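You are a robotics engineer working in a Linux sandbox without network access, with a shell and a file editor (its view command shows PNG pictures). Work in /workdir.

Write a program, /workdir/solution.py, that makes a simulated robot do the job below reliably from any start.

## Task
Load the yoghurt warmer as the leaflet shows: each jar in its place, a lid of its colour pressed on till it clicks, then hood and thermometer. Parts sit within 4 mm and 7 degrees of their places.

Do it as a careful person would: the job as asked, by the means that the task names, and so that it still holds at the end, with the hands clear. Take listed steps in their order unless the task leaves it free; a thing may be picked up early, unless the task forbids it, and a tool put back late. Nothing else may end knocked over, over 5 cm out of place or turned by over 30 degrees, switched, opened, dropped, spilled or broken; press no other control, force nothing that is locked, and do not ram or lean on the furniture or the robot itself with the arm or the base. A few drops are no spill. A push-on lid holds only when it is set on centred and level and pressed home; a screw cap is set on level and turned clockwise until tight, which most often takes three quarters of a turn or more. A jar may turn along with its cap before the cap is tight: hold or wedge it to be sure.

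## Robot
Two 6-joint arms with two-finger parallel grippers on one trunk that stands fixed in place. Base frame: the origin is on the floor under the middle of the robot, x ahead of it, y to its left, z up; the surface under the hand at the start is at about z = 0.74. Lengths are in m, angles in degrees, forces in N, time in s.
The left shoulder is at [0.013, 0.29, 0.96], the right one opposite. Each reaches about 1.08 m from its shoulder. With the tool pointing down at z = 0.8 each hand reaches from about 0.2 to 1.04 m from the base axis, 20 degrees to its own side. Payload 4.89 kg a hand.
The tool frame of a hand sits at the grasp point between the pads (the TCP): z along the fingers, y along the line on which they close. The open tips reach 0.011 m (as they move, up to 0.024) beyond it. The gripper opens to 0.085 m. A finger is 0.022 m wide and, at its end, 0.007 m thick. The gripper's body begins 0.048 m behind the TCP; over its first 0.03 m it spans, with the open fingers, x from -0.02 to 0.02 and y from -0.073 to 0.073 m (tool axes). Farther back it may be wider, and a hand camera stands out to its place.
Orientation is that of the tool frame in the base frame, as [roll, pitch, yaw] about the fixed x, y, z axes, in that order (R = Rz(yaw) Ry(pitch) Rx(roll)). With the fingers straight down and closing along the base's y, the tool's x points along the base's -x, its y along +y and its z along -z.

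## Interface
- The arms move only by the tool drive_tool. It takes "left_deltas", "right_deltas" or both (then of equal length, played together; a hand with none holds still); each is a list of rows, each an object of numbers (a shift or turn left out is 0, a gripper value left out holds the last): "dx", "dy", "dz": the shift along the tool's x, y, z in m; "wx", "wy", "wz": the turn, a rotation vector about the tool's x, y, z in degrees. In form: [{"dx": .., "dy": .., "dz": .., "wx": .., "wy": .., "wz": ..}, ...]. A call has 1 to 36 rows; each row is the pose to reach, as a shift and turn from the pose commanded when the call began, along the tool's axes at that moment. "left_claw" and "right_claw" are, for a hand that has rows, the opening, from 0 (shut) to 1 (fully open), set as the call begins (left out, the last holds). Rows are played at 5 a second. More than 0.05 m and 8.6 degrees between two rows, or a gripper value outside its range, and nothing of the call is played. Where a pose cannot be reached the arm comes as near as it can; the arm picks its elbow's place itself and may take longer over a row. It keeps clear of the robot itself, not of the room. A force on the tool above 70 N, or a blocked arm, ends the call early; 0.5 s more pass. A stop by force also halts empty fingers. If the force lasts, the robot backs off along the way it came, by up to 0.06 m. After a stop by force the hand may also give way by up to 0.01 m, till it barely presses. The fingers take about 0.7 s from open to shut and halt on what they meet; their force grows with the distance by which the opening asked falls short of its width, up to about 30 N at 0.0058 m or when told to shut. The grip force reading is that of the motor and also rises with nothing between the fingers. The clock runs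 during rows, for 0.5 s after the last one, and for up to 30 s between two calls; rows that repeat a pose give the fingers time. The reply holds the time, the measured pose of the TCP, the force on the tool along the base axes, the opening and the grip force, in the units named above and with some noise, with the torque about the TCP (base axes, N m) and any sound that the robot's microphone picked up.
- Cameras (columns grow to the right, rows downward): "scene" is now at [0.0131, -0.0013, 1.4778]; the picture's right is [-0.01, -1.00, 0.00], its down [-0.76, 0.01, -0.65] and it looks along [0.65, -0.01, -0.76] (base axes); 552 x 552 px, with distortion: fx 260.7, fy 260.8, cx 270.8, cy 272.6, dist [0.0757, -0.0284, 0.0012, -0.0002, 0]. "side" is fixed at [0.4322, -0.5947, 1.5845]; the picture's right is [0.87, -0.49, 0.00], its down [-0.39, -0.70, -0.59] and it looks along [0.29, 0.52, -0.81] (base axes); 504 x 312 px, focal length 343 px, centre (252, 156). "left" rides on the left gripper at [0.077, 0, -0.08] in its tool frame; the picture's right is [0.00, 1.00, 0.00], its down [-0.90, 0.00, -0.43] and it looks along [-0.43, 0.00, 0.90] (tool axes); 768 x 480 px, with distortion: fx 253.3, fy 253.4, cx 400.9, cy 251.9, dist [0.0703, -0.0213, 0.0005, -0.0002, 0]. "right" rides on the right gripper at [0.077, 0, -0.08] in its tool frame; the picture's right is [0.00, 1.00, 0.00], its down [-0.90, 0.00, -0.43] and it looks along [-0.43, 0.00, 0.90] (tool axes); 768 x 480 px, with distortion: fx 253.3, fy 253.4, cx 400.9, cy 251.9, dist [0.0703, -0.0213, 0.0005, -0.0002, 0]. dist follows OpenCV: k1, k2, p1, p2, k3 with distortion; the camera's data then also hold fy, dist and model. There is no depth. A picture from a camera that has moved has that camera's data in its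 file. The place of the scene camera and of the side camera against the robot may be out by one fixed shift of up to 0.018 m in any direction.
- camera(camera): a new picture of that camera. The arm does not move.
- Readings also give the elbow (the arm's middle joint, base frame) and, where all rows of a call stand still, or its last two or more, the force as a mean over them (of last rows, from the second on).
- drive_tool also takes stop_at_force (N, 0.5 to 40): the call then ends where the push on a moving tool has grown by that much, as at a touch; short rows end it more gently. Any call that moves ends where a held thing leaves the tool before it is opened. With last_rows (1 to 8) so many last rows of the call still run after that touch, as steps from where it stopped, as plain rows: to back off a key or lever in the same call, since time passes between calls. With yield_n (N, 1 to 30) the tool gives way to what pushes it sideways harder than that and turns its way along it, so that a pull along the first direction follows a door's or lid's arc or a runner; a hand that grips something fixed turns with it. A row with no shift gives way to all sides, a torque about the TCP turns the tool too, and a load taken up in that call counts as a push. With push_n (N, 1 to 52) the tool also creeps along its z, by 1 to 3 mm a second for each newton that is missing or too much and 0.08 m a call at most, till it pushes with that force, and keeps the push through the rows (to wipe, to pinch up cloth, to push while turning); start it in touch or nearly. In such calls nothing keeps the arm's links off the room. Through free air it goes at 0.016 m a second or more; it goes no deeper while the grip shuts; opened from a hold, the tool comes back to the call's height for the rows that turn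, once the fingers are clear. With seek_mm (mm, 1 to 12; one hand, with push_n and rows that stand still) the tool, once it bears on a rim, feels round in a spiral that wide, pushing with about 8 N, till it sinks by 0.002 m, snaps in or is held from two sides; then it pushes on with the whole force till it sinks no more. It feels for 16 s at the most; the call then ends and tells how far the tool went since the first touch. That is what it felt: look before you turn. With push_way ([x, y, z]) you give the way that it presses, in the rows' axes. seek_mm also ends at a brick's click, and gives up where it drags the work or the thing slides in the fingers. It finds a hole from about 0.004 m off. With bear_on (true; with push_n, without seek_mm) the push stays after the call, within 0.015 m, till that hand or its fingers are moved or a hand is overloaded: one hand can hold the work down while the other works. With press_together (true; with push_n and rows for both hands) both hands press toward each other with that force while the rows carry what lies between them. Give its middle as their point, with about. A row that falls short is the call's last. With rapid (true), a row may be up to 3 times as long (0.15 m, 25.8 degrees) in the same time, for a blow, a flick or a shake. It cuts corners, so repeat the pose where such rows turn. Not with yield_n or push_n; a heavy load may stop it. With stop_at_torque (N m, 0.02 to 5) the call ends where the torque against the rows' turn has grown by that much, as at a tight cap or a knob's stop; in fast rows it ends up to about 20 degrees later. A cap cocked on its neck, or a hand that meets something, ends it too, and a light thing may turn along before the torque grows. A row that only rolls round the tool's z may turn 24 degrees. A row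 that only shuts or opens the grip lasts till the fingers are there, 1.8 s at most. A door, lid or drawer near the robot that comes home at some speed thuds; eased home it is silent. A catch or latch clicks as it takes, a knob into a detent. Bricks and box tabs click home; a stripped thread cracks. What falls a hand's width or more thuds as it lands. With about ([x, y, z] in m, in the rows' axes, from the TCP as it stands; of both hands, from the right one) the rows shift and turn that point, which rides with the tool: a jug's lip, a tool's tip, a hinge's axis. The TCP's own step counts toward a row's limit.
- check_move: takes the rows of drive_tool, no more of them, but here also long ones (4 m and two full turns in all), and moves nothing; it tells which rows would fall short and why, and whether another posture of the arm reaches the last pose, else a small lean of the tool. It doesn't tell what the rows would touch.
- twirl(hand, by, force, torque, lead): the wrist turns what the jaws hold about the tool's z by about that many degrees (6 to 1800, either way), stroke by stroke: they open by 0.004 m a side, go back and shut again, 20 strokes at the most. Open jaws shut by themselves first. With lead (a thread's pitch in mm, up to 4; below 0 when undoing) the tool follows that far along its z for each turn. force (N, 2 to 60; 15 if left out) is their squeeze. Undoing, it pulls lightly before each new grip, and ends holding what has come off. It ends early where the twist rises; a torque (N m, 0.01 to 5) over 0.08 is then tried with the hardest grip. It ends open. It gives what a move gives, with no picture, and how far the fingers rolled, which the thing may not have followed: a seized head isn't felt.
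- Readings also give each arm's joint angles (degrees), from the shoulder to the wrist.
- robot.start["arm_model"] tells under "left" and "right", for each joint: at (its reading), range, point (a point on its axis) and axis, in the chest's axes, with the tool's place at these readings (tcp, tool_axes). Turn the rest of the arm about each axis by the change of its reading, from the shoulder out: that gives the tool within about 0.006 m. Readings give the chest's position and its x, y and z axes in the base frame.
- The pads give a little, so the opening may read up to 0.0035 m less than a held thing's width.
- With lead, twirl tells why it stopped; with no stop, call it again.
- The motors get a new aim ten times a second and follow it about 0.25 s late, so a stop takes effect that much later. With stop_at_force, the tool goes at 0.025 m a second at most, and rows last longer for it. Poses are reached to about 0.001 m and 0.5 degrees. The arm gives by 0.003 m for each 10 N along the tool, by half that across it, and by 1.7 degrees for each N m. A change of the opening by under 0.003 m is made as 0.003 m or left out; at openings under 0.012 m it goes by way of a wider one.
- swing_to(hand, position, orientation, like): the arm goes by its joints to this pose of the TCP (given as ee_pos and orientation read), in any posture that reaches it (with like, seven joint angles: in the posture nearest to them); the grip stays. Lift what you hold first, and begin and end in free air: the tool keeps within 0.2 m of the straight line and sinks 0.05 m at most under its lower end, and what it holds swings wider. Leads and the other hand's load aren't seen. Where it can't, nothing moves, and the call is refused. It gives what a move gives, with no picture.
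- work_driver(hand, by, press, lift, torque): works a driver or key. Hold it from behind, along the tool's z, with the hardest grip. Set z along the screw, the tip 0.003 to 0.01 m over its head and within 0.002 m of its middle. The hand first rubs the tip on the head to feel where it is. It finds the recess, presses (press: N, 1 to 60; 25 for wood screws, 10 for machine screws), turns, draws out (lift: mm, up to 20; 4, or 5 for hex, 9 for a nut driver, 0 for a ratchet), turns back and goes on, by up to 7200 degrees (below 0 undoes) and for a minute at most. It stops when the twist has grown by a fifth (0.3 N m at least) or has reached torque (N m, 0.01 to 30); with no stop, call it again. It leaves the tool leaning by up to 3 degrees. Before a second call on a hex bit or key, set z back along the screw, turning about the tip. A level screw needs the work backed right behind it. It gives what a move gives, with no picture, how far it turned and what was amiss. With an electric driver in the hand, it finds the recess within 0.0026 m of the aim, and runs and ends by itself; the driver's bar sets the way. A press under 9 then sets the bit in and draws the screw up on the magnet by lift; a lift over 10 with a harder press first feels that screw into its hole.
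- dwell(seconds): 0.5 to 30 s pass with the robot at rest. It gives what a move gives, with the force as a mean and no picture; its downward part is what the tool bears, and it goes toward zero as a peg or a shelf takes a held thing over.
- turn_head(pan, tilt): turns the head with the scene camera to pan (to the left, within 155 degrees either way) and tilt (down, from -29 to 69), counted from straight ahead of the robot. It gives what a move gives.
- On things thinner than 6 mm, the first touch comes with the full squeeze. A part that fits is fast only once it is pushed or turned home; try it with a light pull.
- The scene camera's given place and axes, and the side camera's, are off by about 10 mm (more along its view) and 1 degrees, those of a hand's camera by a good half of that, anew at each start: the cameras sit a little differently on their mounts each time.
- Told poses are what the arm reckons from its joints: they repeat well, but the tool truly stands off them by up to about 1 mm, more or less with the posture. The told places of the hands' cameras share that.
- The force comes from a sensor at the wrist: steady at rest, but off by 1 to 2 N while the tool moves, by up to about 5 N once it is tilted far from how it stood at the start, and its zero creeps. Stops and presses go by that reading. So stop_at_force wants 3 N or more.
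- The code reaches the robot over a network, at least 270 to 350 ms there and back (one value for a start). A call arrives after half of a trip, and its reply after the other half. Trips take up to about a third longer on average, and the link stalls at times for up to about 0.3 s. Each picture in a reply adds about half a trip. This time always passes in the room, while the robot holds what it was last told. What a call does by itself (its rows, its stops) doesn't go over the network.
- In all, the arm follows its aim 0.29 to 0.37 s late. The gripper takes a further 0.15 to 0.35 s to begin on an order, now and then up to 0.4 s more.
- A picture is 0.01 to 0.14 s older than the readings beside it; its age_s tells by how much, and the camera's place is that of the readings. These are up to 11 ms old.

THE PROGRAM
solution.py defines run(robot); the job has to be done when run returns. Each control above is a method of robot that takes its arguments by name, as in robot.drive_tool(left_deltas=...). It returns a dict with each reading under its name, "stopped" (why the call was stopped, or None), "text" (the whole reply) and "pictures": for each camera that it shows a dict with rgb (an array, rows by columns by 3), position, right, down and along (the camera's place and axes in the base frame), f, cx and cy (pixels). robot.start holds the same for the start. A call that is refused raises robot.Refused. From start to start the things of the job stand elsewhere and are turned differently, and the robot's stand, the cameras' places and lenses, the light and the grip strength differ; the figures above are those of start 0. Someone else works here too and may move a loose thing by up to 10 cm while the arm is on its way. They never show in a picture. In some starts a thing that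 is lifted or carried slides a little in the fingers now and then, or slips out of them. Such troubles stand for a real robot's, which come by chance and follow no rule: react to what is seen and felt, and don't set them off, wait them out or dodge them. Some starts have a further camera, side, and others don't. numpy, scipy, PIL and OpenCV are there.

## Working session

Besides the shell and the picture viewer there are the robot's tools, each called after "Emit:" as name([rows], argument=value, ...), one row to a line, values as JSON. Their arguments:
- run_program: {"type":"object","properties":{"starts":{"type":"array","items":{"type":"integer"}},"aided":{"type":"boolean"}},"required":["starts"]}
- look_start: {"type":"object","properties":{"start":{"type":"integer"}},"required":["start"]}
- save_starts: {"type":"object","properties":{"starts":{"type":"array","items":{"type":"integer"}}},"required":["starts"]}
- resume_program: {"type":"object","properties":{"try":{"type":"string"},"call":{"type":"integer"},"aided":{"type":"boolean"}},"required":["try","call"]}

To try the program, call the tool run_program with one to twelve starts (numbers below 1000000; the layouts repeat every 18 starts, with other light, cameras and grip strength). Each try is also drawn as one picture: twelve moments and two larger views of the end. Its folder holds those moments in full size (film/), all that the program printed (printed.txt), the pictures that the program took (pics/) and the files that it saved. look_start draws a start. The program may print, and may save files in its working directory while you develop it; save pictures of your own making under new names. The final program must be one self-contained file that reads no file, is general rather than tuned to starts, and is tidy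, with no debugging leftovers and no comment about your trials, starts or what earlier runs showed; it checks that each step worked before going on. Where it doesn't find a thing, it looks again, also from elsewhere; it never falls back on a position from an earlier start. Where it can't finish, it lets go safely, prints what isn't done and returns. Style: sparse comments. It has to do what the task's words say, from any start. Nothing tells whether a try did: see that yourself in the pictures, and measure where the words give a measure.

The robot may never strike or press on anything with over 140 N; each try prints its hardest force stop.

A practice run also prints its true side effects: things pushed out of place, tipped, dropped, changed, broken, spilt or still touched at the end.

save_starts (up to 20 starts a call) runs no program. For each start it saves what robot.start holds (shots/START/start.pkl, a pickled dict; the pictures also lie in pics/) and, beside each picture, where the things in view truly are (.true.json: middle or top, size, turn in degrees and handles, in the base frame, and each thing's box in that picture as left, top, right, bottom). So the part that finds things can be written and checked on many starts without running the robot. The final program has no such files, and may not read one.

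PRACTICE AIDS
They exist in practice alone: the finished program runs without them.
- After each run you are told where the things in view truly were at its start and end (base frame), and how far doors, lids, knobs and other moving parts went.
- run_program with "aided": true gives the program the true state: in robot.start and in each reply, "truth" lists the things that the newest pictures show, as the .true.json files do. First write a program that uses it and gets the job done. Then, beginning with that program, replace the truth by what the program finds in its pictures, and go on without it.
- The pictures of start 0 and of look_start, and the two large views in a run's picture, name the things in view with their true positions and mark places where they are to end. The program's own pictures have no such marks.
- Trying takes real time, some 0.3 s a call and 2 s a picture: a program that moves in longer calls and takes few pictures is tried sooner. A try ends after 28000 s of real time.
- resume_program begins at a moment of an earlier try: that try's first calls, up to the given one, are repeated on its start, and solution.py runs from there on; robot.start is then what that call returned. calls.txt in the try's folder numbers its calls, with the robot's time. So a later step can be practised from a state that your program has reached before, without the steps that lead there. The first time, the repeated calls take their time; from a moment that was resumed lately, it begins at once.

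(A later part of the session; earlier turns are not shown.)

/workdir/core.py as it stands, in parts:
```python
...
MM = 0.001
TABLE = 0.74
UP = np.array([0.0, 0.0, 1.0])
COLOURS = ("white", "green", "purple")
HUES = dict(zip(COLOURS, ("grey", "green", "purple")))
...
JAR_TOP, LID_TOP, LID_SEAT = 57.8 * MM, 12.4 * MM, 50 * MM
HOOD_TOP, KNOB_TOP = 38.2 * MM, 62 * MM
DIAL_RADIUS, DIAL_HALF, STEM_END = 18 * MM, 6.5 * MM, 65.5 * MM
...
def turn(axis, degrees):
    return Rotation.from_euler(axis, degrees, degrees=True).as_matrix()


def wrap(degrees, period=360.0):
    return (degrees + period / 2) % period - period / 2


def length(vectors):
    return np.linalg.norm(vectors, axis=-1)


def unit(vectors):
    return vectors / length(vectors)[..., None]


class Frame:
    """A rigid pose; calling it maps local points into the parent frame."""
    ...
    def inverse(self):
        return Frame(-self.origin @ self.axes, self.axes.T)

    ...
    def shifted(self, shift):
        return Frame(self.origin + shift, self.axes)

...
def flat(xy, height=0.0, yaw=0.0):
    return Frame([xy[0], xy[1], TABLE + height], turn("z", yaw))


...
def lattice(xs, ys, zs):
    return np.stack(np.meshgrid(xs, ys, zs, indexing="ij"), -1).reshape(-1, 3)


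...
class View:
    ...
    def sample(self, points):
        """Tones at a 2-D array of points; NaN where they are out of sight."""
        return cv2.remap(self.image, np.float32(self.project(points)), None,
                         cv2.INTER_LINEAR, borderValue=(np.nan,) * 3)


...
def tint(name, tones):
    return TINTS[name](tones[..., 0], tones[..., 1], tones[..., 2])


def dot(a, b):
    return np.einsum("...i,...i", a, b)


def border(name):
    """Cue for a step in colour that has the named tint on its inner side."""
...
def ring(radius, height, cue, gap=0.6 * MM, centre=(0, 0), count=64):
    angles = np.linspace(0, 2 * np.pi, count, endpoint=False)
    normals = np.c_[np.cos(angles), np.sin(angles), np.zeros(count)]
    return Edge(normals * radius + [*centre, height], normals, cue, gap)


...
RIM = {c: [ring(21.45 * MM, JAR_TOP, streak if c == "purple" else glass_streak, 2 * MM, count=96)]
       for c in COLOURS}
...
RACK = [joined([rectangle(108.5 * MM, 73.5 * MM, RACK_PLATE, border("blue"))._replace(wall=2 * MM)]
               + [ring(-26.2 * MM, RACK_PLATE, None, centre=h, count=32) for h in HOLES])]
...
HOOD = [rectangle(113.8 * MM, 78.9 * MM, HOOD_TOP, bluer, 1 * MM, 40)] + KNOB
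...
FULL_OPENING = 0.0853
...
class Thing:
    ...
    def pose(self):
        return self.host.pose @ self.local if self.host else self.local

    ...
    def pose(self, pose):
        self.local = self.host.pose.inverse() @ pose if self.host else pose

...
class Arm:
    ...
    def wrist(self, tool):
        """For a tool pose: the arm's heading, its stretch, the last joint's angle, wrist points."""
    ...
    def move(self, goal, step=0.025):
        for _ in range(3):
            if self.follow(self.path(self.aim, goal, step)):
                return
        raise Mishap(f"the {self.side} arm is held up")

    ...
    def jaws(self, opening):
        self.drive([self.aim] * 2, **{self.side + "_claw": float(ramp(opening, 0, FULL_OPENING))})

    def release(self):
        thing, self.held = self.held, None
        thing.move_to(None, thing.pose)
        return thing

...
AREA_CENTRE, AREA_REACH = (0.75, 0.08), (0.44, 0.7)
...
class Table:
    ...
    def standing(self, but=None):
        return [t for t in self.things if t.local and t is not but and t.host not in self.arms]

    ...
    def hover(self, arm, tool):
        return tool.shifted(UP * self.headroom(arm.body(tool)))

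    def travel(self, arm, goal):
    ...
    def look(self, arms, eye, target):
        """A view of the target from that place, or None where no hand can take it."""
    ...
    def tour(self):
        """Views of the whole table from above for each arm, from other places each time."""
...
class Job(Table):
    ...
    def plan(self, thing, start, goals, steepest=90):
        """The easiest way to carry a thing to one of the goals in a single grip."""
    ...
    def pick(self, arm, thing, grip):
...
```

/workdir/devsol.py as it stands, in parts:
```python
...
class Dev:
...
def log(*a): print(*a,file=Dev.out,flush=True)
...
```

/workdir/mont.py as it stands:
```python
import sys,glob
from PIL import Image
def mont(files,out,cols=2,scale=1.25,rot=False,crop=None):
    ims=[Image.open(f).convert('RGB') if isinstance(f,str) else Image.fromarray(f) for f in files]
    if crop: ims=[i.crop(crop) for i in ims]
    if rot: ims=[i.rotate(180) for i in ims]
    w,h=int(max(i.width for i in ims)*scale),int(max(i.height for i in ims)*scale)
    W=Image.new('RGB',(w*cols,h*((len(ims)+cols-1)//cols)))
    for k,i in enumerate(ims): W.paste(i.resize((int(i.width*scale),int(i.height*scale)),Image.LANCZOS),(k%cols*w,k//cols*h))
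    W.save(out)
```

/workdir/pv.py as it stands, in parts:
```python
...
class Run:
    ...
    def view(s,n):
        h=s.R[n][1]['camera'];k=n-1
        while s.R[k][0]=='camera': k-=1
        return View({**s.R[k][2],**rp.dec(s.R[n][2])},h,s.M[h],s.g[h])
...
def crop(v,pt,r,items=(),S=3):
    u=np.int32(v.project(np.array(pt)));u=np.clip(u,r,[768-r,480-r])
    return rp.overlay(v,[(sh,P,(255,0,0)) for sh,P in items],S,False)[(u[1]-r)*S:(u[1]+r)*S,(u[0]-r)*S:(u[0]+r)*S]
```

View /workdir/v/a.png

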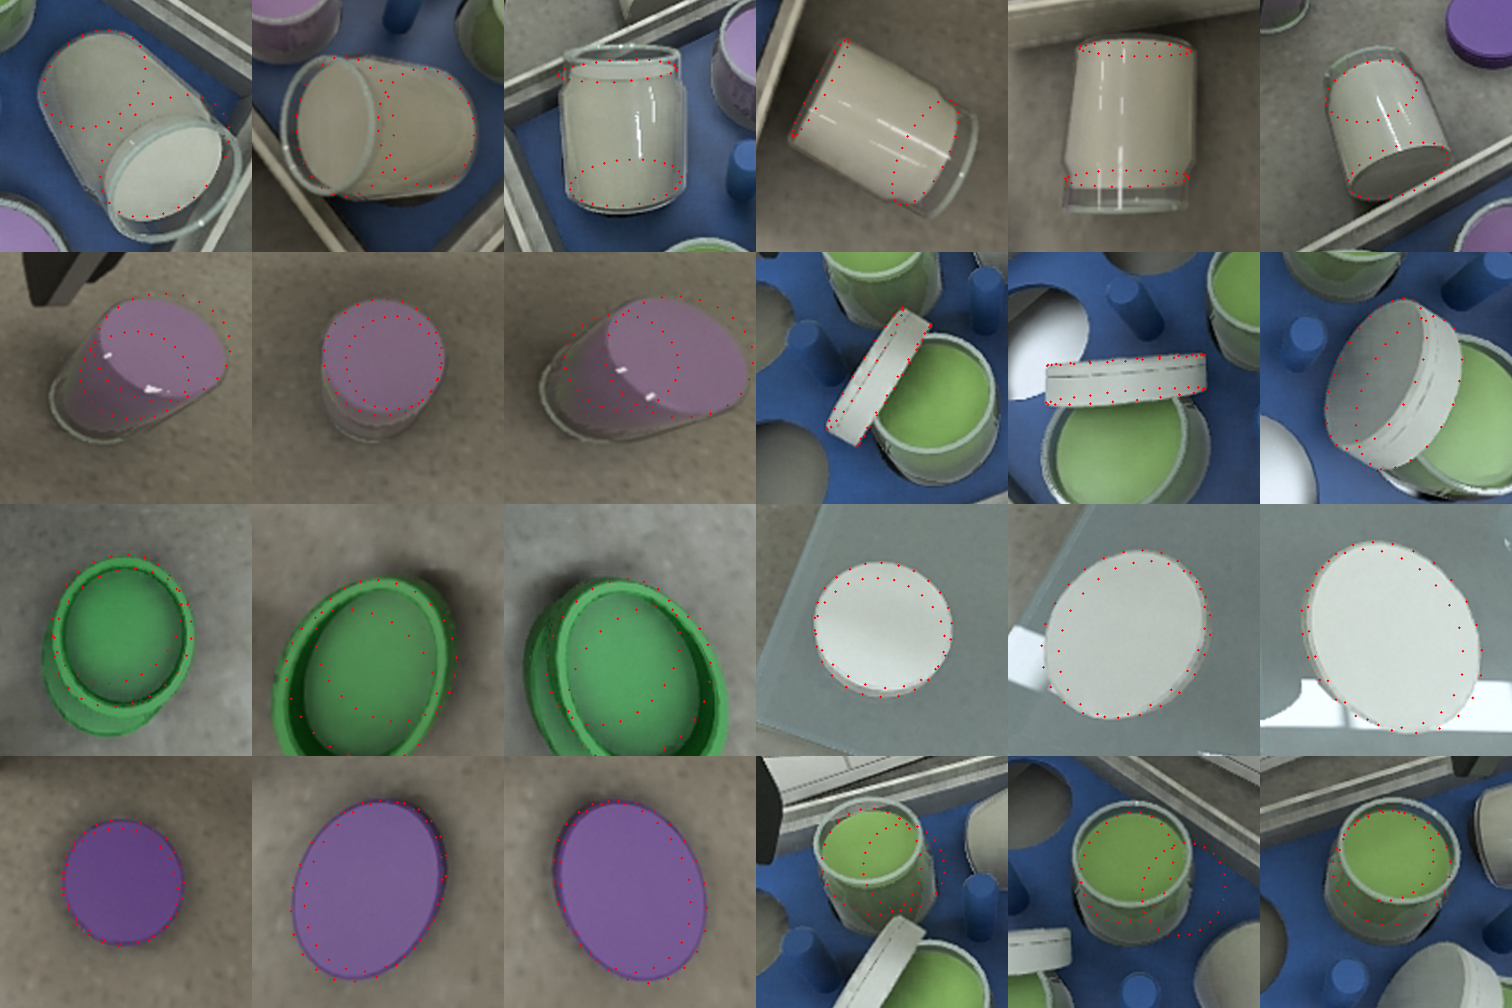

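```bash
cd /workdir && for s in 40 38 37; do grep -B12 "^ADVANCE" runs/016_start$s/log.txt | grep "pic\|ADVANCE" | head -16 | sed 's/cpu.*//; s/pic.*//' | tr -d '\n'; echo; done
cat > sn4.py <<'E'
def drop(job,thing,xy,tilt=0,spin=0):
    job.strains.clear()
    p=job.plan(thing,thing.pose,[flat(xy,.085+thing.kind.rest,t) for t in (range(0,360,15) if len(thing.kind.yaws)==1 else [thing.pose.yaw+spin])])
    if not p.arm: log('NOPLAN',thing.kind.name);return
    job.pick(p.arm,thing,p.grip)
    tool=p.goal@thing.local.inverse()
    tool=min((tool@Frame([0,0,0],turn('y',s*tilt)) for s in(1,-1)),key=lambda t:p.arm.wrist(t)[1])
    job.travel(p.arm,job.hover(p.arm,tool))
    p.arm.release();p.arm.jaws(FULL_OPENING);thing.pose=None
    p.arm.move(p.arm.aim.shifted([-.04,0,.04]))
def closeups(job,names):
    seen={}
    pic=Arm.picture
    def picture(s):
        r=pic(s)
        for t in Dev.truth: seen[t['name'],*np.int32(np.array(t['centre'])*100)]=t
        return r
    Arm.picture=picture;log('TOUR');job.tour();Arm.picture=pic
    rng=np.random.default_rng(1)
    for t in sorted(seen.values(),key=lambda t:-t['centre'][1]):
        c=np.array(t['centre'])
        if t['name'].split()[-1] in names and c[2]>.7 and not any(length(o.pose.xy-c[:2])<.004 and o.kind.name[-3:]==t['name'][-3:] for o in job.standing()):
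            log('CLOSE',t);top=c+rng.uniform(-.012,.012,3)
            arm=min(job.arms,key=lambda a:length(a.shoulder-top))
            for o in ((0,0,.2),(0,-.11,.17),(-.11,0,.17),(0,.11,.17),(.09,0,.17)):
                with suppress(Mishap): job.look([arm],top+o,top)
    log('END')
E
cat sn4.py > sn4a.py; cat >> sn4a.py <<'E'
def snippet(job):
    Dev.limit=30
    rng=np.random.default_rng(SEED);W=job.warmer.pose
    for i,thing in enumerate([j for j in job.jars if j not in job.fitted]+job.lids):
        with suppress(Mishap):
            if i%3==2: drop(job,thing,W([rng.uniform(-.1,.1),rng.uniform(-.07,.07),0])[:2])
            else: drop(job,thing,thing.pose.xy+.25*(W.xy-thing.pose.xy),rng.uniform(30,55))
    with suppress(Mishap): drop(job,job.thermometer,job.hood.pose([.05,.02,0])[:2])
    closeups(job,('jar','lid','thermometer'))
E
sed 's/SEED/1/' sn4a.py > /tmp/s.py; OMP_NUM_THREADS=1 python resume.py 016_start40 88 /tmp/s.py
```

```text
  #44   #46 ADVANCE [1]   #63 ADVANCE [6]   #78 ADVANCE [5]   #93 ADVANCE [4]   #108 ADVANCE [3]   #124 ADVANCE [2]   #139 ADVANCE [1]   #157 
  #44   #46 ADVANCE [1]   #63 ADVANCE [6]   #95   #97 ADVANCE [6]   #113 ADVANCE [5]   #129 ADVANCE [4]   #145 ADVANCE [3]   #160 ADVANCE [2] 
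  #45   #48 ADVANCE [1]   #65 ADVANCE [6]   #80 ADVANCE [5]   #95 ADVANCE [4]   #110 ADVANCE [3]   #127 ADVANCE [2]   #143 ADVANCE [1]   #158 
state after call 93
```

Emit:
resume_program(try="016_start40", call=92, aided=true)

```text
start 40: the program ran to its end; ended at 746 s after 248 calls; force stops 0; side effects: none; picture: runs/017_start40/film.png
truly, at the start (base frame, m): yoghurt warmer middle [0.798, 0.217, 0.765], turned 97.0 degrees; jar rack middle [0.812, 0.522, 0.769], turned 76.0 degrees; plain yoghurt jar middle [0.874, -0.087, 0.769], turned 111.0 degrees; plain yoghurt jar middle [0.563, 0.134, 0.769], turned 148.0 degrees; pandan yoghurt jar middle [0.95, -0.188, 0.769], turned 99.0 degrees; pandan yoghurt jar middle [0.65, 0.114, 0.769], turned -51.0 degrees; taro yoghurt jar middle [0.647, -0.142, 0.769], turned -120.0 degrees; taro yoghurt jar middle [0.765, -0.231, 0.769], turned -32.0 degrees; warmer hood middle [0.607, 0.456, 0.771], turned -90.0 degrees; dial thermometer middle [0.559, 0.257, 0.758], turned -5.0 degrees; jar lid middle [0.557, -0.08, 0.746], turned -60.0 degrees; jar lid middle [0.661, 0.025, 0.746], turned 162.0 degrees; jar lid middle [0.862, 0.036, 0.746], turned 168.0 degrees; jar lid middle [0.595, -0.275, 0.746], turned 11.0 degrees; jar lid middle [0.562, 0.02, 0.746], turned -86.0 degrees; jar lid middle [0.759, 0.005, 0.746], turned -165.0 degrees
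truly, at the end (base frame, m): yoghurt warmer middle [0.798, 0.217, 0.765], turned 97.0 degrees; jar rack middle [0.798, 0.217, 0.779], turned 97.0 degrees; plain yoghurt jar middle [0.772, 0.144, 0.786], turned 125.0 degrees; plain yoghurt jar middle [0.664, 0.134, 0.769], turned 150.0 degrees; pandan yoghurt jar middle [0.953, -0.066, 0.769], turned 87.0 degrees; pandan yoghurt jar middle [0.834, 0.222, 0.779], turned -44.0 degrees; taro yoghurt jar middle [0.827, 0.292, 0.779], turned -128.0 degrees; taro yoghurt jar middle [0.769, -0.127, 0.765], turned -69.0 degrees; warmer hood middle [0.607, 0.456, 0.771], turned -90.0 degrees; dial thermometer middle [0.575, 0.467, 0.816], turned 4.0 degrees; jar lid middle [0.722, 0.052, 0.746], turned -57.0 degrees; jar lid middle [0.755, 0.018, 0.754], turned -68.0 degrees; jar lid middle [0.754, 0.284, 0.769], turned -40.0 degrees; jar lid middle [0.761, 0.213, 0.77], turned -153.0 degrees; jar lid middle [0.743, -0.022, 0.755], turned -176.0 degrees; jar lid middle [0.917, 0.025, 0.746], turned -56.0 degrees
```

```bash
cd /workdir && sed 's/SEED/2/' sn4a.py > /tmp/s.py; OMP_NUM_THREADS=1 python resume.py 016_start37 80 /tmp/s.py
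```

```text
state after call 80
```

Emit:
resume_program(try="016_start37", call=79, aided=true)

```text
start 37: the program ran to its end; ended at 732 s after 261 calls; force stops 0; side effects: none; picture: runs/018_start37/film.png
truly, at the start (base frame, m): yoghurt warmer middle [0.662, 0.182, 0.765], turned -90.0 degrees; jar rack middle [0.71, 0.463, 0.769], turned -90.0 degrees; plain yoghurt jar middle [0.574, -0.294, 0.769], turned 135.0 degrees; plain yoghurt jar middle [0.577, -0.017, 0.769], turned -95.0 degrees; pandan yoghurt jar middle [0.662, -0.12, 0.769], turned -174.0 degrees; pandan yoghurt jar middle [0.697, -0.005, 0.769], turned 166.0 degrees; taro yoghurt jar middle [0.661, -0.274, 0.769], turned 82.0 degrees; taro yoghurt jar middle [0.907, -0.166, 0.769], turned 53.0 degrees; warmer hood middle [0.516, 0.473, 0.771], turned 101.0 degrees; dial thermometer middle [0.434, 0.185, 0.758], turned -24.0 degrees; jar lid middle [0.814, -0.099, 0.746], turned 29.0 degrees; jar lid middle [0.573, -0.142, 0.746], turned -110.0 degrees; jar lid middle [0.498, 0.051, 0.746], turned -24.0 degrees; jar lid middle [0.489, -0.29, 0.746], turned -95.0 degrees; jar lid middle [0.468, -0.07, 0.746], turned -54.0 degrees; jar lid middle [0.486, -0.179, 0.746], turned -25.0 degrees
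truly, at the end (base frame, m): yoghurt warmer middle [0.662, 0.182, 0.765], turned -90.0 degrees; jar rack middle [0.662, 0.181, 0.779], turned -90.0 degrees; plain yoghurt jar middle [0.629, 0.113, 0.786], turned 155.0 degrees; plain yoghurt jar middle [0.638, 0.004, 0.769], turned -92.0 degrees; pandan yoghurt jar middle [0.698, 0.181, 0.779], turned -159.0 degrees; pandan yoghurt jar middle [0.945, -0.112, 0.765], turned 151.0 degrees; taro yoghurt jar middle [0.699, -0.154, 0.769], turned 74.0 degrees; taro yoghurt jar middle [0.816, -0.03, 0.765], turned 109.0 degrees; warmer hood middle [0.516, 0.473, 0.771], turned 101.0 degrees; dial thermometer middle [0.47, 0.48, 0.816], turned -23.0 degrees; jar lid middle [0.815, -0.147, 0.746], turned 16.0 degrees; jar lid middle [0.625, 0.181, 0.769], turned -15.0 degrees; jar lid middle [0.548, 0.254, 0.746], turned 163.0 degrees; jar lid middle [0.653, -0.123, 0.746], turned -141.0 degrees; jar lid middle [0.587, 0.033, 0.746], turned -68.0 degrees; jar lid middle [0.693, -0.055, 0.746], turned -140.0 degrees
```

```bash
cd /workdir && cat > ds.py <<'E'
from pv import *
def cases(d):
    r=Run(d);out=[]
    for part in r.log.split('CLOSE ')[1:]:
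        t=eval(part.split('\n')[0]);out.append((t,[int(x) for x in re.findall(r'#(\d+) pic',part.split('\nEND')[0])]))
    tour=[int(x) for x in re.findall(r'#(\d+) pic',r.log.split('TOUR')[1].split('CLOSE')[0])]
    return r,tour,out
if __name__=='__main__':
  ims=[]
  for d in ('017_start40','018_start37'):
    r,tour,C=cases(d);print(re.findall('MISHAP.*|NOPLAN.*',r.log))
    for t,ns in C:
        print(t['name'],t['centre'],t['tilt'],len(ns));ims.append(crop(r.view(ns[1]),t['centre'],62,S=2))
  mont(ims,'v/a.png',cols=8,scale=.78,rot=True)
E
OMP_NUM_THREADS=1 python ds.py
```

```text
[]
dial thermometer [0.575, 0.467, 0.816] 180 5
jar lid [0.754, 0.284, 0.769] 147 5
jar lid [0.761, 0.213, 0.77] 145 5
plain yoghurt jar [0.772, 0.144, 0.786] 55 5
plain yoghurt jar [0.664, 0.134, 0.769] 0 5
jar lid [0.722, 0.052, 0.746] 180 5
jar lid [0.917, 0.025, 0.746] 180 3
jar lid [0.755, 0.018, 0.754] 161 5
jar lid [0.743, -0.022, 0.755] 158 5
pandan yoghurt jar [0.953, -0.066, 0.769] 0 3
taro yoghurt jar [0.769, -0.127, 0.765] 90 5
['MISHAP the white lid is not where it was']
dial thermometer [0.47, 0.48, 0.816] 180 5
jar lid [0.548, 0.254, 0.746] 180 5
jar lid [0.625, 0.181, 0.769] 147 5
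plain yoghurt jar [0.631, 0.107, 0.786] 47 5
jar lid [0.587, 0.033, 0.746] 180 5
plain yoghurt jar [0.638, 0.004, 0.769] 0 5
taro yoghurt jar [0.816, -0.03, 0.765] 90 4
jar lid [0.693, -0.055, 0.746] 180 5
pandan yoghurt jar [0.945, -0.112, 0.765] 90 3
jar lid [0.653, -0.123, 0.746] 180 5
jar lid [0.815, -0.147, 0.746] 0 5
taro yoghurt jar [0.699, -0.154, 0.769] 0 5
```

View /workdir/v/a.png

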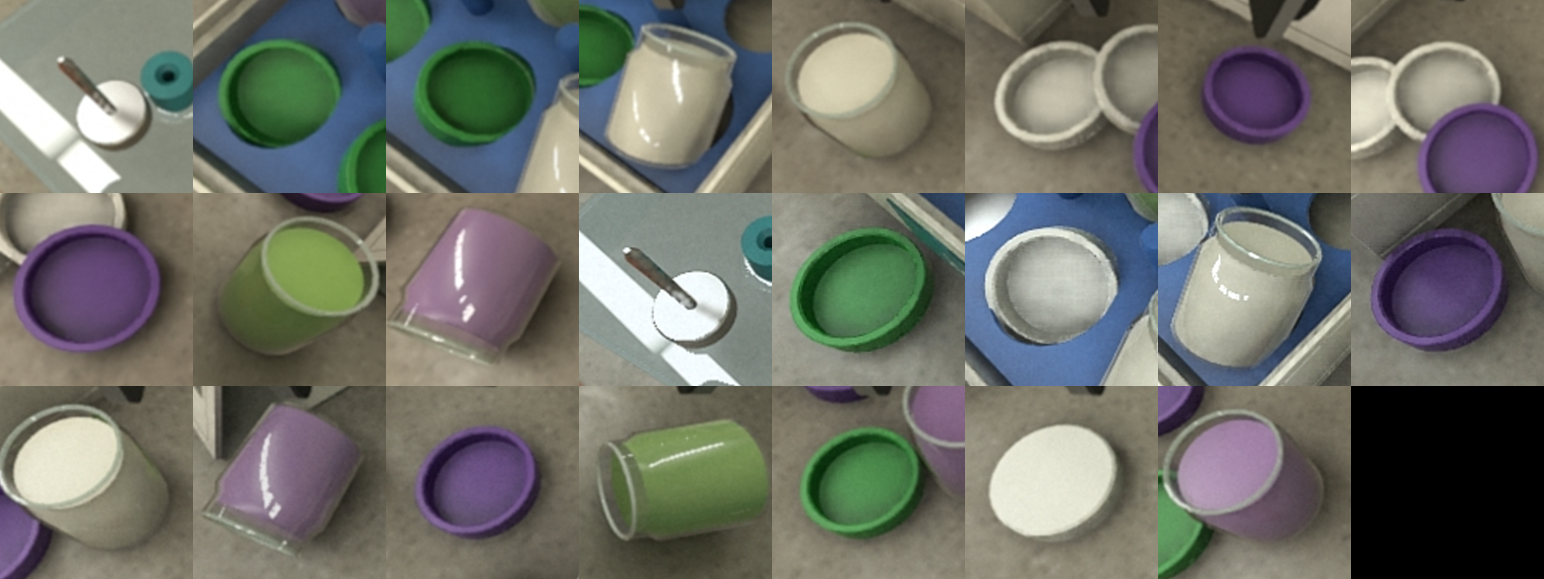

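```bash
cd /workdir
cat sn4.py > /tmp/s.py; cat >> /tmp/s.py <<'E'
def snippet(job):
    Dev.limit=30
    W=job.warmer.pose
    with suppress(Mishap): drop(job,job.rack,W.xy+[.0,.15],0,10)
    with suppress(Mishap): drop(job,job.thermometer,job.thermometer.pose.xy+[-.03,-.02],30,20)
    with suppress(Mishap): drop(job,job.hood,job.block.pose.xy+[0,-.08],0,-10)
    closeups(job,('rack','hood','thermometer'))
E
OMP_NUM_THREADS=1 python resume.py 016_start38 46 /tmp/s.py; grep -B4 -m1 "PICK.*hood" runs/016_start41/log.txt | cut -c1-60
```

```text
state after call 46
  #283 t694 r [734.1 194.1  97.6] F [-3.6 -4.1 28.7] w13.5 {
  #284~ t696 r [734.2 194.2 113.6] F [ 1.4 -0.6 -1.2] w13.2 
  #285~ t697 r [734.5 193.3 131.6] F [ 1.3  0.2 -1.1] w13.2 
ADVANCE [1] cpu55
PICK left hood grip(w28 lean0) cpu55
```

Emit:
resume_program(try="016_start38", call=45, aided=true)

```text
start 38: the program ran to its end; ended at 279 s after 88 calls; force stops 0; side effects: none; picture: runs/019_start38/film.png
truly, at the start (base frame, m): yoghurt warmer middle [0.715, 0.13, 0.765], turned -79.0 degrees; jar rack middle [0.756, 0.4, 0.769], turned -89.0 degrees; plain yoghurt jar middle [0.613, -0.289, 0.769], turned -33.0 degrees; plain yoghurt jar middle [0.712, -0.076, 0.769], turned -118.0 degrees; pandan yoghurt jar middle [0.969, -0.069, 0.769], turned 2.0 degrees; pandan yoghurt jar middle [0.852, -0.076, 0.769], turned -159.0 degrees; taro yoghurt jar middle [0.956, -0.239, 0.769], turned 117.0 degrees; taro yoghurt jar middle [0.803, -0.209, 0.769], turned -1.0 degrees; warmer hood middle [0.566, 0.433, 0.771], turned -98.0 degrees; dial thermometer middle [0.537, 0.257, 0.758], turned -179.0 degrees; jar lid middle [0.524, 0.034, 0.746], turned 133.0 degrees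; jar lid middle [0.769, -0.296, 0.746], turned -90.0 degrees; jar lid middle [0.513, -0.056, 0.746], turned 34.0 degrees; jar lid middle [0.585, -0.373, 0.746], turned 99.0 degrees; jar lid middle [0.514, -0.189, 0.746], turned 21.0 degrees; jar lid middle [0.656, -0.178, 0.746], turned -94.0 degrees
truly, at the end (base frame, m): yoghurt warmer middle [0.715, 0.13, 0.765], turned -79.0 degrees; jar rack middle [0.758, 0.303, 0.793], turned -52.0 degrees; plain yoghurt jar middle [0.613, -0.289, 0.769], turned -33.0 degrees; plain yoghurt jar middle [0.712, -0.076, 0.769], turned -118.0 degrees; pandan yoghurt jar middle [0.969, -0.069, 0.769], turned 2.0 degrees; pandan yoghurt jar middle [0.852, -0.076, 0.769], turned -159.0 degrees; taro yoghurt jar middle [0.956, -0.239, 0.769], turned 117.0 degrees; taro yoghurt jar middle [0.803, -0.209, 0.769], turned -1.0 degrees; warmer hood middle [0.516, 0.044, 0.787], turned -105.0 degrees; dial thermometer middle [0.517, 0.268, 0.776], turned -152.0 degrees; jar lid middle [0.524, 0.034, 0.746], turned 133.0 degrees; jar lid middle [0.769, -0.296, 0.746], turned -90.0 degrees; jar lid middle [0.527, -0.058, 0.747], turned 23.0 degrees; jar lid middle [0.585, -0.373, 0.746], turned 99.0 degrees; jar lid middle [0.514, -0.189, 0.746], turned 21.0 degrees; jar lid middle [0.656, -0.178, 0.746], turned -94.0 degrees
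```

```bash
cd /workdir && cat sn4.py > /tmp/s.py; cat >> /tmp/s.py <<'E'
def snippet(job):
    Dev.limit=30
    W=job.warmer.pose
    with suppress(Mishap): drop(job,job.hood,W.xy+[-.02,.135],0,4)
    with suppress(Mishap): drop(job,job.thermometer,np.array([.65,-.1]),0,50)
    closeups(job,('hood','thermometer'))
E
OMP_NUM_THREADS=1 python resume.py 016_start41 285 /tmp/s.py
```

```text
state after call 285
```

Emit:
resume_program(try="016_start41", call=285, aided=true)

```text
start 41: the program ran to its end; ended at 840 s after 72 calls; force stops 0; side effects: none; picture: runs/020_start41/film.png
truly, at the start (base frame, m): yoghurt warmer middle [0.761, 0.115, 0.765], turned -93.0 degrees; jar rack middle [0.807, 0.414, 0.769], turned -105.0 degrees; plain yoghurt jar middle [0.576, -0.205, 0.769], turned -1.0 degrees; plain yoghurt jar middle [0.657, -0.08, 0.769], turned -49.0 degrees; pandan yoghurt jar middle [0.971, -0.258, 0.769], turned -124.0 degrees; pandan yoghurt jar middle [0.889, -0.075, 0.769], turned 115.0 degrees; taro yoghurt jar middle [0.994, -0.103, 0.769], turned 23.0 degrees; taro yoghurt jar middle [0.776, -0.351, 0.769], turned 105.0 degrees; warmer hood middle [0.609, 0.441, 0.771], turned -92.0 degrees; dial thermometer middle [0.567, 0.065, 0.758], turned 91.0 degrees; jar lid middle [0.532, -0.004, 0.746], turned 104.0 degrees; jar lid middle [0.611, -0.331, 0.746], turned 10.0 degrees; jar lid middle [0.555, -0.099, 0.746], turned 54.0 degrees; jar lid middle [0.811, -0.164, 0.746], turned -160.0 degrees; jar lid middle [0.622, 0.001, 0.746], turned 96.0 degrees; jar lid middle [0.714, -0.202, 0.746], turned 71.0 degrees
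truly, at the end (base frame, m): yoghurt warmer middle [0.761, 0.115, 0.765], turned -93.0 degrees; jar rack middle [0.763, 0.117, 0.779], turned -93.0 degrees; plain yoghurt jar middle [0.804, 0.186, 0.779], turned -4.0 degrees; plain yoghurt jar middle [0.73, 0.191, 0.779], turned -66.0 degrees; pandan yoghurt jar middle [0.727, 0.118, 0.779], turned -127.0 degrees; pandan yoghurt jar middle [0.8, 0.115, 0.779], turned 98.0 degrees; taro yoghurt jar middle [0.795, 0.044, 0.779], turned 141.0 degrees; taro yoghurt jar middle [0.723, 0.048, 0.779], turned 132.0 degrees; warmer hood middle [0.758, 0.273, 0.81], turned -82.0 degrees; dial thermometer middle [0.619, -0.14, 0.751], turned 142.0 degrees; jar lid middle [0.804, 0.186, 0.805], turned 117.0 degrees; jar lid middle [0.73, 0.191, 0.805], turned 38.0 degrees; jar lid middle [0.8, 0.115, 0.805], turned 81.0 degrees; jar lid middle [0.727, 0.118, 0.805], turned -135.0 degrees; jar lid middle [0.723, 0.048, 0.805], turned 93.0 degrees; jar lid middle [0.795, 0.044, 0.805], turned 69.0 degrees
```

```bash
cd /workdir && cat > t21.py <<'E'
from ds import *
ims=[]
for d in ('019_start38','020_start41'):
    r,tour,C=cases(d);print(re.findall('MISHAP.*|NOPLAN.*',r.log))
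    for t,ns in C:
        print(t['name'],t['centre'],t['tilt'],len(ns));ims+=[cv2.resize(crop(r.view(n),t['centre'],62 if 'dial' in t['name'] else 220,S=2),(330,330),interpolation=cv2.INTER_AREA) for n in (ns[:1] if 'dial' in t['name'] else ns[:3:2])]
mont(ims,'v/a.png',cols=4,scale=1,rot=True)
E
OMP_NUM_THREADS=1 python t21.py
```

```text
[]
jar rack [0.758, 0.303, 0.793] 11 5
dial thermometer [0.517, 0.268, 0.776] 180 5
warmer hood [0.516, 0.044, 0.787] 1 5
[]
warmer hood [0.758, 0.273, 0.81] 19 5
dial thermometer [0.619, -0.14, 0.751] 75 5
```

View /workdir/v/a.png

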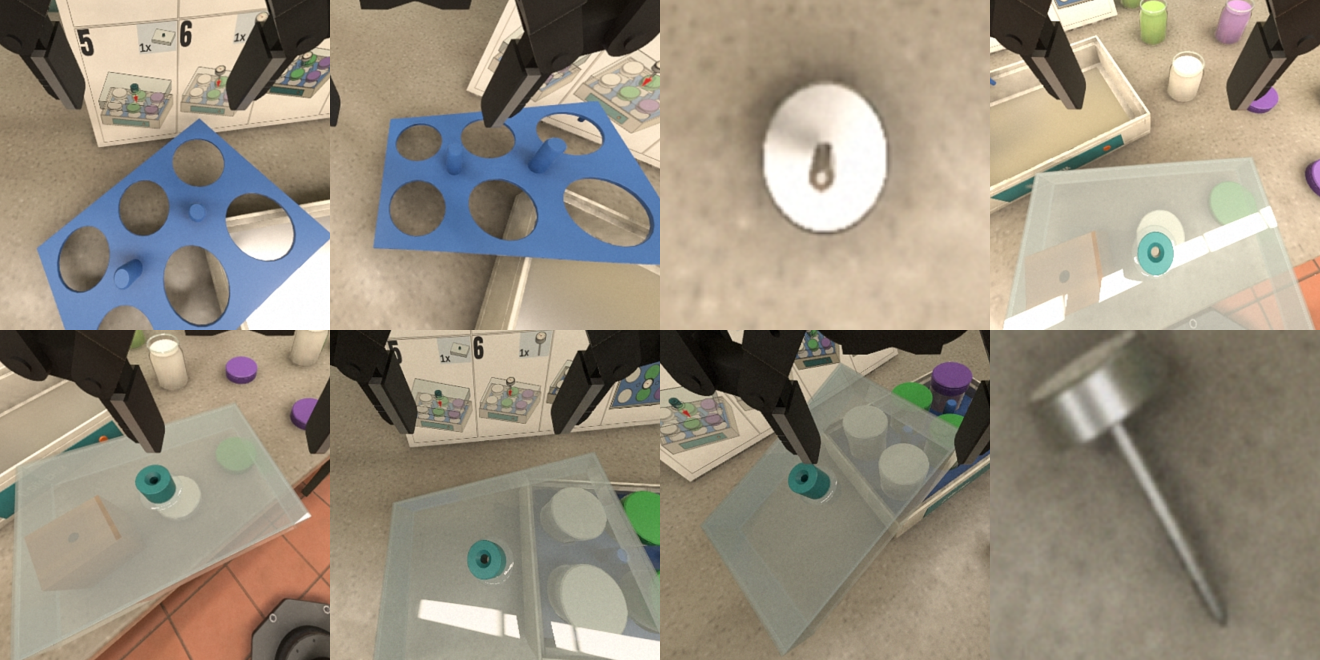

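```bash
cd /workdir && cat > tum.py <<'E'
from core import *
# A crease lies on a body's outline wherever just one of its two faces looks at the camera.
Crease = namedtuple("Crease", "points first second cue gap backed")


def drum(radius, low, high, cue, gap=0.0):
    rim = ring(radius, 0, None, count=24)
    facets = [rim.normals @ turn("z", angle) for angle in (-7.5, 7.5)]
    parts = [(rim.points + UP * z, *facets) for z in np.arange(low + 3 * MM, high, 6 * MM)]
    if radius:
        parts += [(rim.points + UP * z, rim.normals, np.tile(cap, (24, 1)))
                  for z, cap in ((low, -UP), (high, UP))]
    return Crease(*map(np.concatenate, zip(*parts)), cue, gap, False)


def blade(edge, face=UP):
    """A flat edge as a crease, which the body hides from behind."""
    points, bevel = edge.points[::3], edge.normals[::3] / 50
    return Crease(points, bevel + face, bevel - face, edge.cue, edge.gap, True)


def match(views, crease, origins, axes, gap):
    total, count = np.zeros((2, len(origins)))
    for view in views:
        eyes = np.einsum("ni,nij->nj", view.camera.origin - origins, axes)
        a, b = (eyes @ face.T - dot(crease.points, face) for face in (crease.first, crease.second))
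        n, p = np.nonzero(a * b < 0)
        if not len(n): continue
        a, b = a[n, p, None], b[n, p, None]
        offsets = unit(crease.first[p] * abs(b) + crease.second[p] * abs(a)) * max(gap, crease.gap)
        local = np.stack([crease.points[p] + offsets * side for side in (-1, 0, 1)], axis=1)
        probes = local @ axes[n].transpose(0, 2, 1) + origins[n, None]
        cue = crease.cue(*view.sample(probes).transpose(1, 0, 2))
        cue[crease.backed & (b[:, 0] > 0)] = NEUTRAL
        total += np.bincount(n, np.nan_to_num(cue * cue / (cue * cue + SAT)), len(origins))
        count += np.bincount(n, 1 - 0.7 * np.isnan(cue), len(origins))
    return total / np.maximum(count, 1)
NEUTRAL=.1;SAT=.03

def tumble(views, creases, centres, turns):
    middle = creases[0].points.mean(axis=0)
    size = np.mean([length(crease.points - middle).mean() for crease in creases])

    def poses(guesses):
        axes = Rotation.from_rotvec(guesses[:, 3:] / size).as_matrix()
        return guesses[:, :3] - axes @ middle, axes

    def best(trials, gap):
        batches = map(poses, np.array_split(trials.reshape(-1, 6), trials.size // 1800 + 1))
        scores = np.hstack([[match(views, crease, *batch, gap) for crease in creases] for batch in batches])
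        scores = np.average(scores, 0, WEIGHTS[:len(creases)]).reshape(len(trials), -1)
        order = np.argsort(-scores.max(axis=1))
        return trials[order, scores.argmax(axis=1)[order]], scores.max()

    guesses, score = best(np.concatenate(np.broadcast_arrays(centres, turns[:, None] * size), -1), 7 * MM)
    moves = np.r_[np.zeros((1, 6)), np.eye(6), -np.eye(6)]
    for gap, keep in ((5 * MM, 120), (3 * MM, 60), (2 * MM, 20), (1.2 * MM, 6)):
        for stride in np.linspace(1, 0.3, 9) * gap:
            guesses, score = best(guesses[:keep, None] + moves * stride, gap)
    origins, axes = poses(guesses)
    return score, Frame(origins[0], axes[0])

def blotches(views, hue, centre=AREA_CENTRE, reach=AREA_REACH,blur=1.2):
    xs, ys = (np.arange(c - r, c + r, 5 * MM) for c, r in zip(centre, reach))
    places = lattice(xs, ys, TABLE + np.arange(8, 120, 10) * MM)
    total, weights = 0, 0.02 * len(views)
    for view in views:
        share = tint(hue, view.sample(places.reshape(len(xs), -1, 3))).ravel()
        weight = unit(view.camera.origin - places)[:, 2] ** 4 * ~np.isnan(share)
        total, weights = total + weight * np.nan_to_num(share), weights + weight
    scores = cv2.GaussianBlur((total / weights).reshape(len(xs), len(ys), -1), (0, 0), blur)
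    return scores.ravel(), places, np.zeros(len(places))
def leanings(most,step,spins=(0,)):
    return Rotation.from_euler("zyz",[(spin-way,lean,way) for lean in range(0,most+1,step) for way in np.arange(0,360,step/max(np.sin(np.radians(lean)),0.01)) for spin in spins],degrees=True).as_rotvec()
ANY=leanings(180,20);FLATTISH=leanings(26,13,range(0,180,9))
NEAR=lattice(*[np.arange(-24,25,8)*MM]*3);NEAR=NEAR[length(NEAR)<.026]
def creases(k,c):
    if k=='lid': return [drum(26.5*MM,0,LID_TOP,border(HUES[c])),blade(ring(-22.5*MM,0,brighter),-UP)]
    if k=='jar': return [drum(22.6*MM,MM,46*MM,border(HUES[c])),blade(RIM[c][0])]
    if k=='rack': return [blade(RACK[0])]
    if k=='hood': return [drum(13.4*MM,HOOD_TOP,KNOB_TOP,border('teal')),blade(HOOD[0])]
    return [drum(DIAL_RADIUS,-DIAL_HALF,DIAL_HALF,border('grey')),drum(0,DIAL_HALF,STEM_END,streak,4*MM)]
WEIGHTS=[3,2]
E
cat > t22.py <<'E'
from ds import *
from tum import *
import tum,time,pickle,os
def load():
    D=[]
    for d in ('017_start40','018_start37','019_start38','020_start41'):
        r,tour,C=cases(d)
        for t,ns in C: D.append((t,[r.view(n) for n in ns]))
    r=Run('015_start17')
    for k,p,tilt,ns in [('jar',[.85,.008,.787],43,(109,112,115,133)),('jar',[.795,-.076,.765],90,(118,120,123)),('jar',[.814,-.196,.769],180,(126,128,130,120)),('lid',[.8,.101,.796],70,(133,135,137,115)),('lid',[.66,.025,.759],180,(139,142,145,162)),('lid',[.646,.461,.786],0,(147,149,151)),('lid',[.71,-.112,.746],0,(126,128,130)),('jar',[.858,.086,.779],0,(133,135,137,112))]:
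        D.append((dict(name=k,centre=p,tilt=tilt),[r.view(n) for n in ns]))
    return D
if __name__=='__main__':
  exec(' '.join(sys.argv[2:]));rng=np.random.default_rng(0);print(len(ANY),len(FLATTISH),len(NEAR))
  for t,V in load():
    k=t['name'].split()[-1];p=np.array(t['centre'])
    if k not in sys.argv[1]: continue
    tones=np.concatenate([v.sample((p+NEAR/4)[None]) for v in V]);c=max(COLOURS,key=lambda c:np.nanmean(tint(HUES[c],tones))-.3*(c=='white'))
    K=creases(k,c);h={'lid':6.3,'jar':29,'rack':29,'hood':31,'thermometer':29.5}[k]*MM
    seed=p+rng.uniform(-.012,.012,3)+(UP*.015 if k=='hood' else 0)
    if k=='thermometer': seed+=-UP*.03 if t['tilt']>170 else turn('z',t['yaw']+90)@[-.029,0,0]
    t0=time.time();s,P=tumble(V,K,NEAR+seed,FLATTISH if k in'rack hood' else ANY)
    tilt=np.degrees(np.arccos(P.axes[2,2]));tilt=180-tilt if k=='thermometer' else tilt
    print(c,k,len(V),'%.2f'%s,' '.join('%.2f'%match(V,x,P.origin[None],P.axes[None],1.2*MM)[0] for x in K),(P(UP*h)-p)*1e3,'tilt %d/%.0f'%(t['tilt'],tilt),'yaw %.1f'%wrap(P.yaw-t['yaw'],180) if k in 'rack hood' else '','%.1fs'%(time.time()-t0))
E
OMP_NUM_THREADS=1 python t22.py "lid thermometer" > /tmp/o1 & OMP_NUM_THREADS=1 python t22.py "jar rack hood"; wait; cat /tmp/o1
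```

```text
108 420 147
white jar 5 0.55 0.50 0.61 [-0.1  0.1  0.4] tilt 55/55  4.6s
white jar 5 0.63 0.58 0.71 [0.5 0.2 0.1] tilt 0/1  4.4s
green jar 3 0.70 0.51 0.97 [ 0.9  0.1 -0.3] tilt 0/1  2.7s
purple jar 5 0.39 0.46 0.27 [-1.8 -0.7  2.1] tilt 90/87  4.5s
white jar 5 0.59 0.48 0.76 [-1.1  0.3  1.3] tilt 47/46  4.6s
white jar 5 0.63 0.56 0.73 [-1.1  0.5 -0.4] tilt 0/2  4.8s
purple jar 4 0.36 0.42 0.28 [-2.3 -1.   1.4] tilt 90/87  3.9s
green jar 3 0.45 0.41 0.52 [-0.5  0.4  0.3] tilt 90/89  2.8s
purple jar 5 0.56 0.38 0.84 [ 0.  -0.   0.2] tilt 0/0  4.8s
green rack 5 0.81 0.81 [ 0.4 -0.6  0.4] tilt 11/11 yaw -0.0 13.7s
green hood 5 0.70 0.86 0.46 [ 0.  -0.1  0.7] tilt 1/2 yaw 0.3 11.9s
green hood 5 0.67 0.85 0.39 [0.2 0.7 1.5] tilt 19/19 yaw 0.0 11.7s
white jar 4 0.55 0.48 0.65 [0.5 0.1 1.5] tilt 43/49  3.6s
white jar 3 0.50 0.67 0.25 [-0.5 -0.1  3.5] tilt 90/98  2.6s
purple jar 4 0.34 0.39 0.25 [ 3.1 -2.5 -1.7] tilt 180/169  3.6s
green jar 4 0.48 0.22 0.87 [0.5 0.1 0.5] tilt 0/2  3.6s
108 420 147
white thermometer 5 0.71 0.56 0.94 [ 0.9  0.6 -0.4] tilt 180/179  3.1s
green lid 5 0.63 0.60 0.68 [ 0.6  0.2 -0. ] tilt 147/146  2.9s
green lid 5 0.71 0.65 0.81 [ 0.1  0.3 -1.2] tilt 145/144  2.9s
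white lid 5 0.73 0.76 0.67 [0.3 0.  0.6] tilt 180/177  3.0s
purple lid 3 0.83 0.86 0.78 [ 0.6 -0.2 -0.3] tilt 180/177  1.9s
white lid 5 0.63 0.64 0.62 [0.4 0.2 0.8] tilt 161/161  3.1s
purple lid 5 0.86 0.90 0.79 [-0.1  0.3  0. ] tilt 158/160  3.1s
white thermometer 5 0.76 0.63 0.96 [-1.2 -0.1 -0.2] tilt 180/179  3.4s
green lid 5 0.79 0.86 0.69 [-0.6 -0.6  1.2] tilt 180/176  3.2s
white lid 5 0.56 0.62 0.46 [0.1 0.9 0.6] tilt 147/144  3.2s
purple lid 5 0.76 0.81 0.68 [-0.7  0.3  1.5] tilt 180/178  3.0s
purple lid 5 0.82 0.89 0.72 [-0.2 -0.5  0.8] tilt 180/178  3.1s
green lid 5 0.82 0.89 0.72 [-0.6 -0.6  0.4] tilt 180/179  3.2s
white lid 5 0.60 0.83 0.25 [-0.1 -0.2  0.8] tilt 0/5  3.1s
white thermometer 5 0.62 0.42 0.92 [ 0.   0.4 -1. ] tilt 180/179  3.2s
white thermometer 5 0.62 0.51 0.79 [ 0.2 -0.   0.6] tilt 75/75  3.2s
white lid 4 0.67 0.90 0.31 [-0.6  0.1  0.6] tilt 70/72  2.5s
green lid 4 0.73 0.80 0.62 [-1.   0.4  2.1] tilt 180/178  2.4s
white lid 3 0.56 0.76 0.25 [-0.5 -0.4  1.7] tilt 0/4  1.9s
purple lid 3 0.64 0.90 0.25 [-0.3  1.1  1.2] tilt 0/0  1.8s
```

```bash
cd /workdir && cat > t23.py <<'E'
from t22 import *
D=load()
def colour(t,V):
    tones=np.concatenate([v.sample((np.array(t['centre'])+NEAR/4)[None]) for v in V]);return max(COLOURS,key=lambda c:np.nanmean(tint(HUES[c],tones))-.3*(c=='white'))
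rng=np.random.default_rng(0)
if sys.argv[1]=='jar':
  for r,lo,hi,gap in ((23.5,0,46,2.5),(22.6,1,46,2.5),(22,1.5,45,2),(24,0,45,1.5)):
    out=[]
    for t,V in D:
        if t['name'][-3:]!='jar': continue
        c=colour(t,V);p=np.array(t['centre'])
        K=[drum(r*MM,lo*MM,hi*MM,border(HUES[c]),gap*MM),blade(RIM[c][0])]
        s,P=tumble(V,K,NEAR[length(NEAR)<.01]+p+rng.uniform(-.004,.004,3),ANY)
        out.append('%.2f %.1f %d'%(s,length(P(UP*.029)-p)*1e3,np.degrees(np.arccos(P.axes[2,2]))-t['tilt']))
    print(r,lo,hi,gap,' | '.join(out),flush=True)
else:
  for t,V in D[::2]:
    c=colour(t,V);p=np.array(t['centre']);k=t['name'].split()[-1];out=[]
    if k in 'rack hood': continue
    for k2,c2,off in [('lid' if k!='lid' else 'jar',c,[0,0,0]),('lid','white',[.07,0,0]),('jar','white',[0,.07,0]),('thermometer','white',[0,-.07,0])]:
        s,P=tumble(V,creases(k2,c2),NEAR[::2]+p+off,ANY);out.append('%s %s %.2f %s'%(c2,k2[:4],s,np.int32(P(UP*.006)*1e3)))
    print(c,k,t['tilt'],' | '.join(out),flush=True)
E
OMP_NUM_THREADS=1 python t23.py jar > /tmp/o1 & OMP_NUM_THREADS=1 python t23.py fp; wait; cat /tmp/o1
```

```text
white thermometer 180 white lid 0.29 [566 474 793] | white lid 0.21 [599 475 819] | white jar 0.21 [563 521 809] | white ther 0.24 [575 450 818]
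green lid 145 green jar 0.48 [761 228 735] | white lid 0.31 [834 221 782] | white jar 0.32 [730 274 778] | white ther 0.45 [738 141 778]
white jar 0 white lid 0.37 [662 135 774] | white lid 0.36 [765 140 780] | white jar 0.24 [680 171 799] | white ther 0.31 [704  64 766]
purple lid 180 purple jar 0.56 [929  22 710] | white lid 0.41 [980   9 747] | white jar 0.29 [933  72 756] | white ther 0.37 [925  -8 758]
purple lid 158 purple jar 0.50 [734 -21 719] | white lid 0.31 [784  -7 781] | white jar 0.44 [725  54 753] | white ther 0.35 [751 -53 762]
purple jar 90 purple lid 0.28 [ 771 -126  774] | white lid 0.17 [ 814 -110  774] | white jar 0.24 [760 -18 776] | white ther 0.22 [ 766 -161  767]
green lid 180 green jar 0.51 [545 248 752] | white lid 0.35 [625 253 760] | white jar 0.24 [557 307 759] | white ther 0.39 [557 219 753]
white jar 47 white lid 0.40 [621 107 776] | white lid 0.37 [699 109 760] | white jar 0.45 [625 178 777] | white ther 0.46 [622  41 762]
white jar 0 white lid 0.38 [635   2 775] | white lid 0.23 [682 -16 773] | white jar 0.33 [624  47 780] | white ther 0.36 [652 -81 753]
purple lid 180 purple jar 0.55 [688 -66 710] | white lid 0.23 [795 -37 746] | white jar 0.23 [658  15 756] | white ther 0.40 [ 685 -106  749]
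green lid 180 green jar 0.54 [ 656 -123  753] | white lid 0.25 [ 703 -106  751] | white jar 0.22 [640 -30 780] | white ther 0.36 [ 649 -159  755]
purple jar 0 purple lid 0.28 [ 697 -151  775] | white lid 0.58 [ 815 -146  748] | white jar 0.27 [ 714 -109  767] | white ther 0.28 [ 708 -190  773]
white thermometer 180 white lid 0.23 [523 265 740] | white lid 0.24 [617 257 798] | white jar 0.22 [477 319 793] | white ther 0.34 [524 171 778]
white jar 43 white lid 0.40 [849   5 789] | white lid 0.40 [903  32 772] | white jar 0.45 [857  85 755] | white ther 0.51 [824 -32 792]
purple jar 180 purple lid 0.31 [ 816 -193  794] | white lid 0.18 [ 851 -177  783] | white jar 0.30 [791 -60 774] | white ther 0.18 [ 805 -231  761]
green lid 180 green jar 0.62 [653  30 718] | white lid 0.40 [741  13 761] | white jar 0.24 [691  79 784] | white ther 0.36 [666  -9 756]
purple lid 0 purple jar 0.43 [ 714 -110  756] | white lid 0.35 [797 -82 758] | white jar 0.20 [744 -73 748] | white ther 0.26 [ 719 -148  753]
23.5 0 46 2.5 0.70 0.7 0 | 0.71 0.3 0 | 0.83 0.9 1 | 0.49 2.8 3 | 0.78 1.4 -1 | 0.70 1.5 2 | 0.51 9.0 -2 | 0.53 10.0 -2 | 0.66 0.6 0 | 0.73 1.0 5 | 0.59 0.3 9 | 0.45 13.6 -32 | 0.55 0.3 0
22.6 1 46 2.5 0.69 0.7 0 | 0.75 0.9 1 | 0.86 0.6 0 | 0.52 1.6 0 | 0.76 1.6 0 | 0.75 0.4 0 | 0.54 2.9 1 | 0.62 2.0 0 | 0.73 0.3 0 | 0.69 1.3 6 | 0.61 0.8 6 | 0.46 8.4 -22 | 0.58 0.3 0
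22 1.5 45 2 0.61 0.6 0 | 0.68 0.3 0 | 0.80 0.7 1 | 0.49 2.1 0 | 0.65 2.1 0 | 0.67 0.6 1 | 0.51 2.6 1 | 0.60 1.5 0 | 0.67 0.3 0 | 0.60 1.5 6 | 0.56 5.0 11 | 0.42 4.7 -13 | 0.52 1.0 1
24 0 45 1.5 0.60 1.6 0 | 0.66 0.9 1 | 0.61 0.9 1 | 0.40 3.1 -4 | 0.67 0.8 0 | 0.68 0.7 0 | 0.38 9.5 -1 | 0.43 9.1 0 | 0.54 0.9 1 | 0.62 1.0 4 | 0.54 1.0 9 | 0.36 14.5 -30 | 0.50 0.3 0
```

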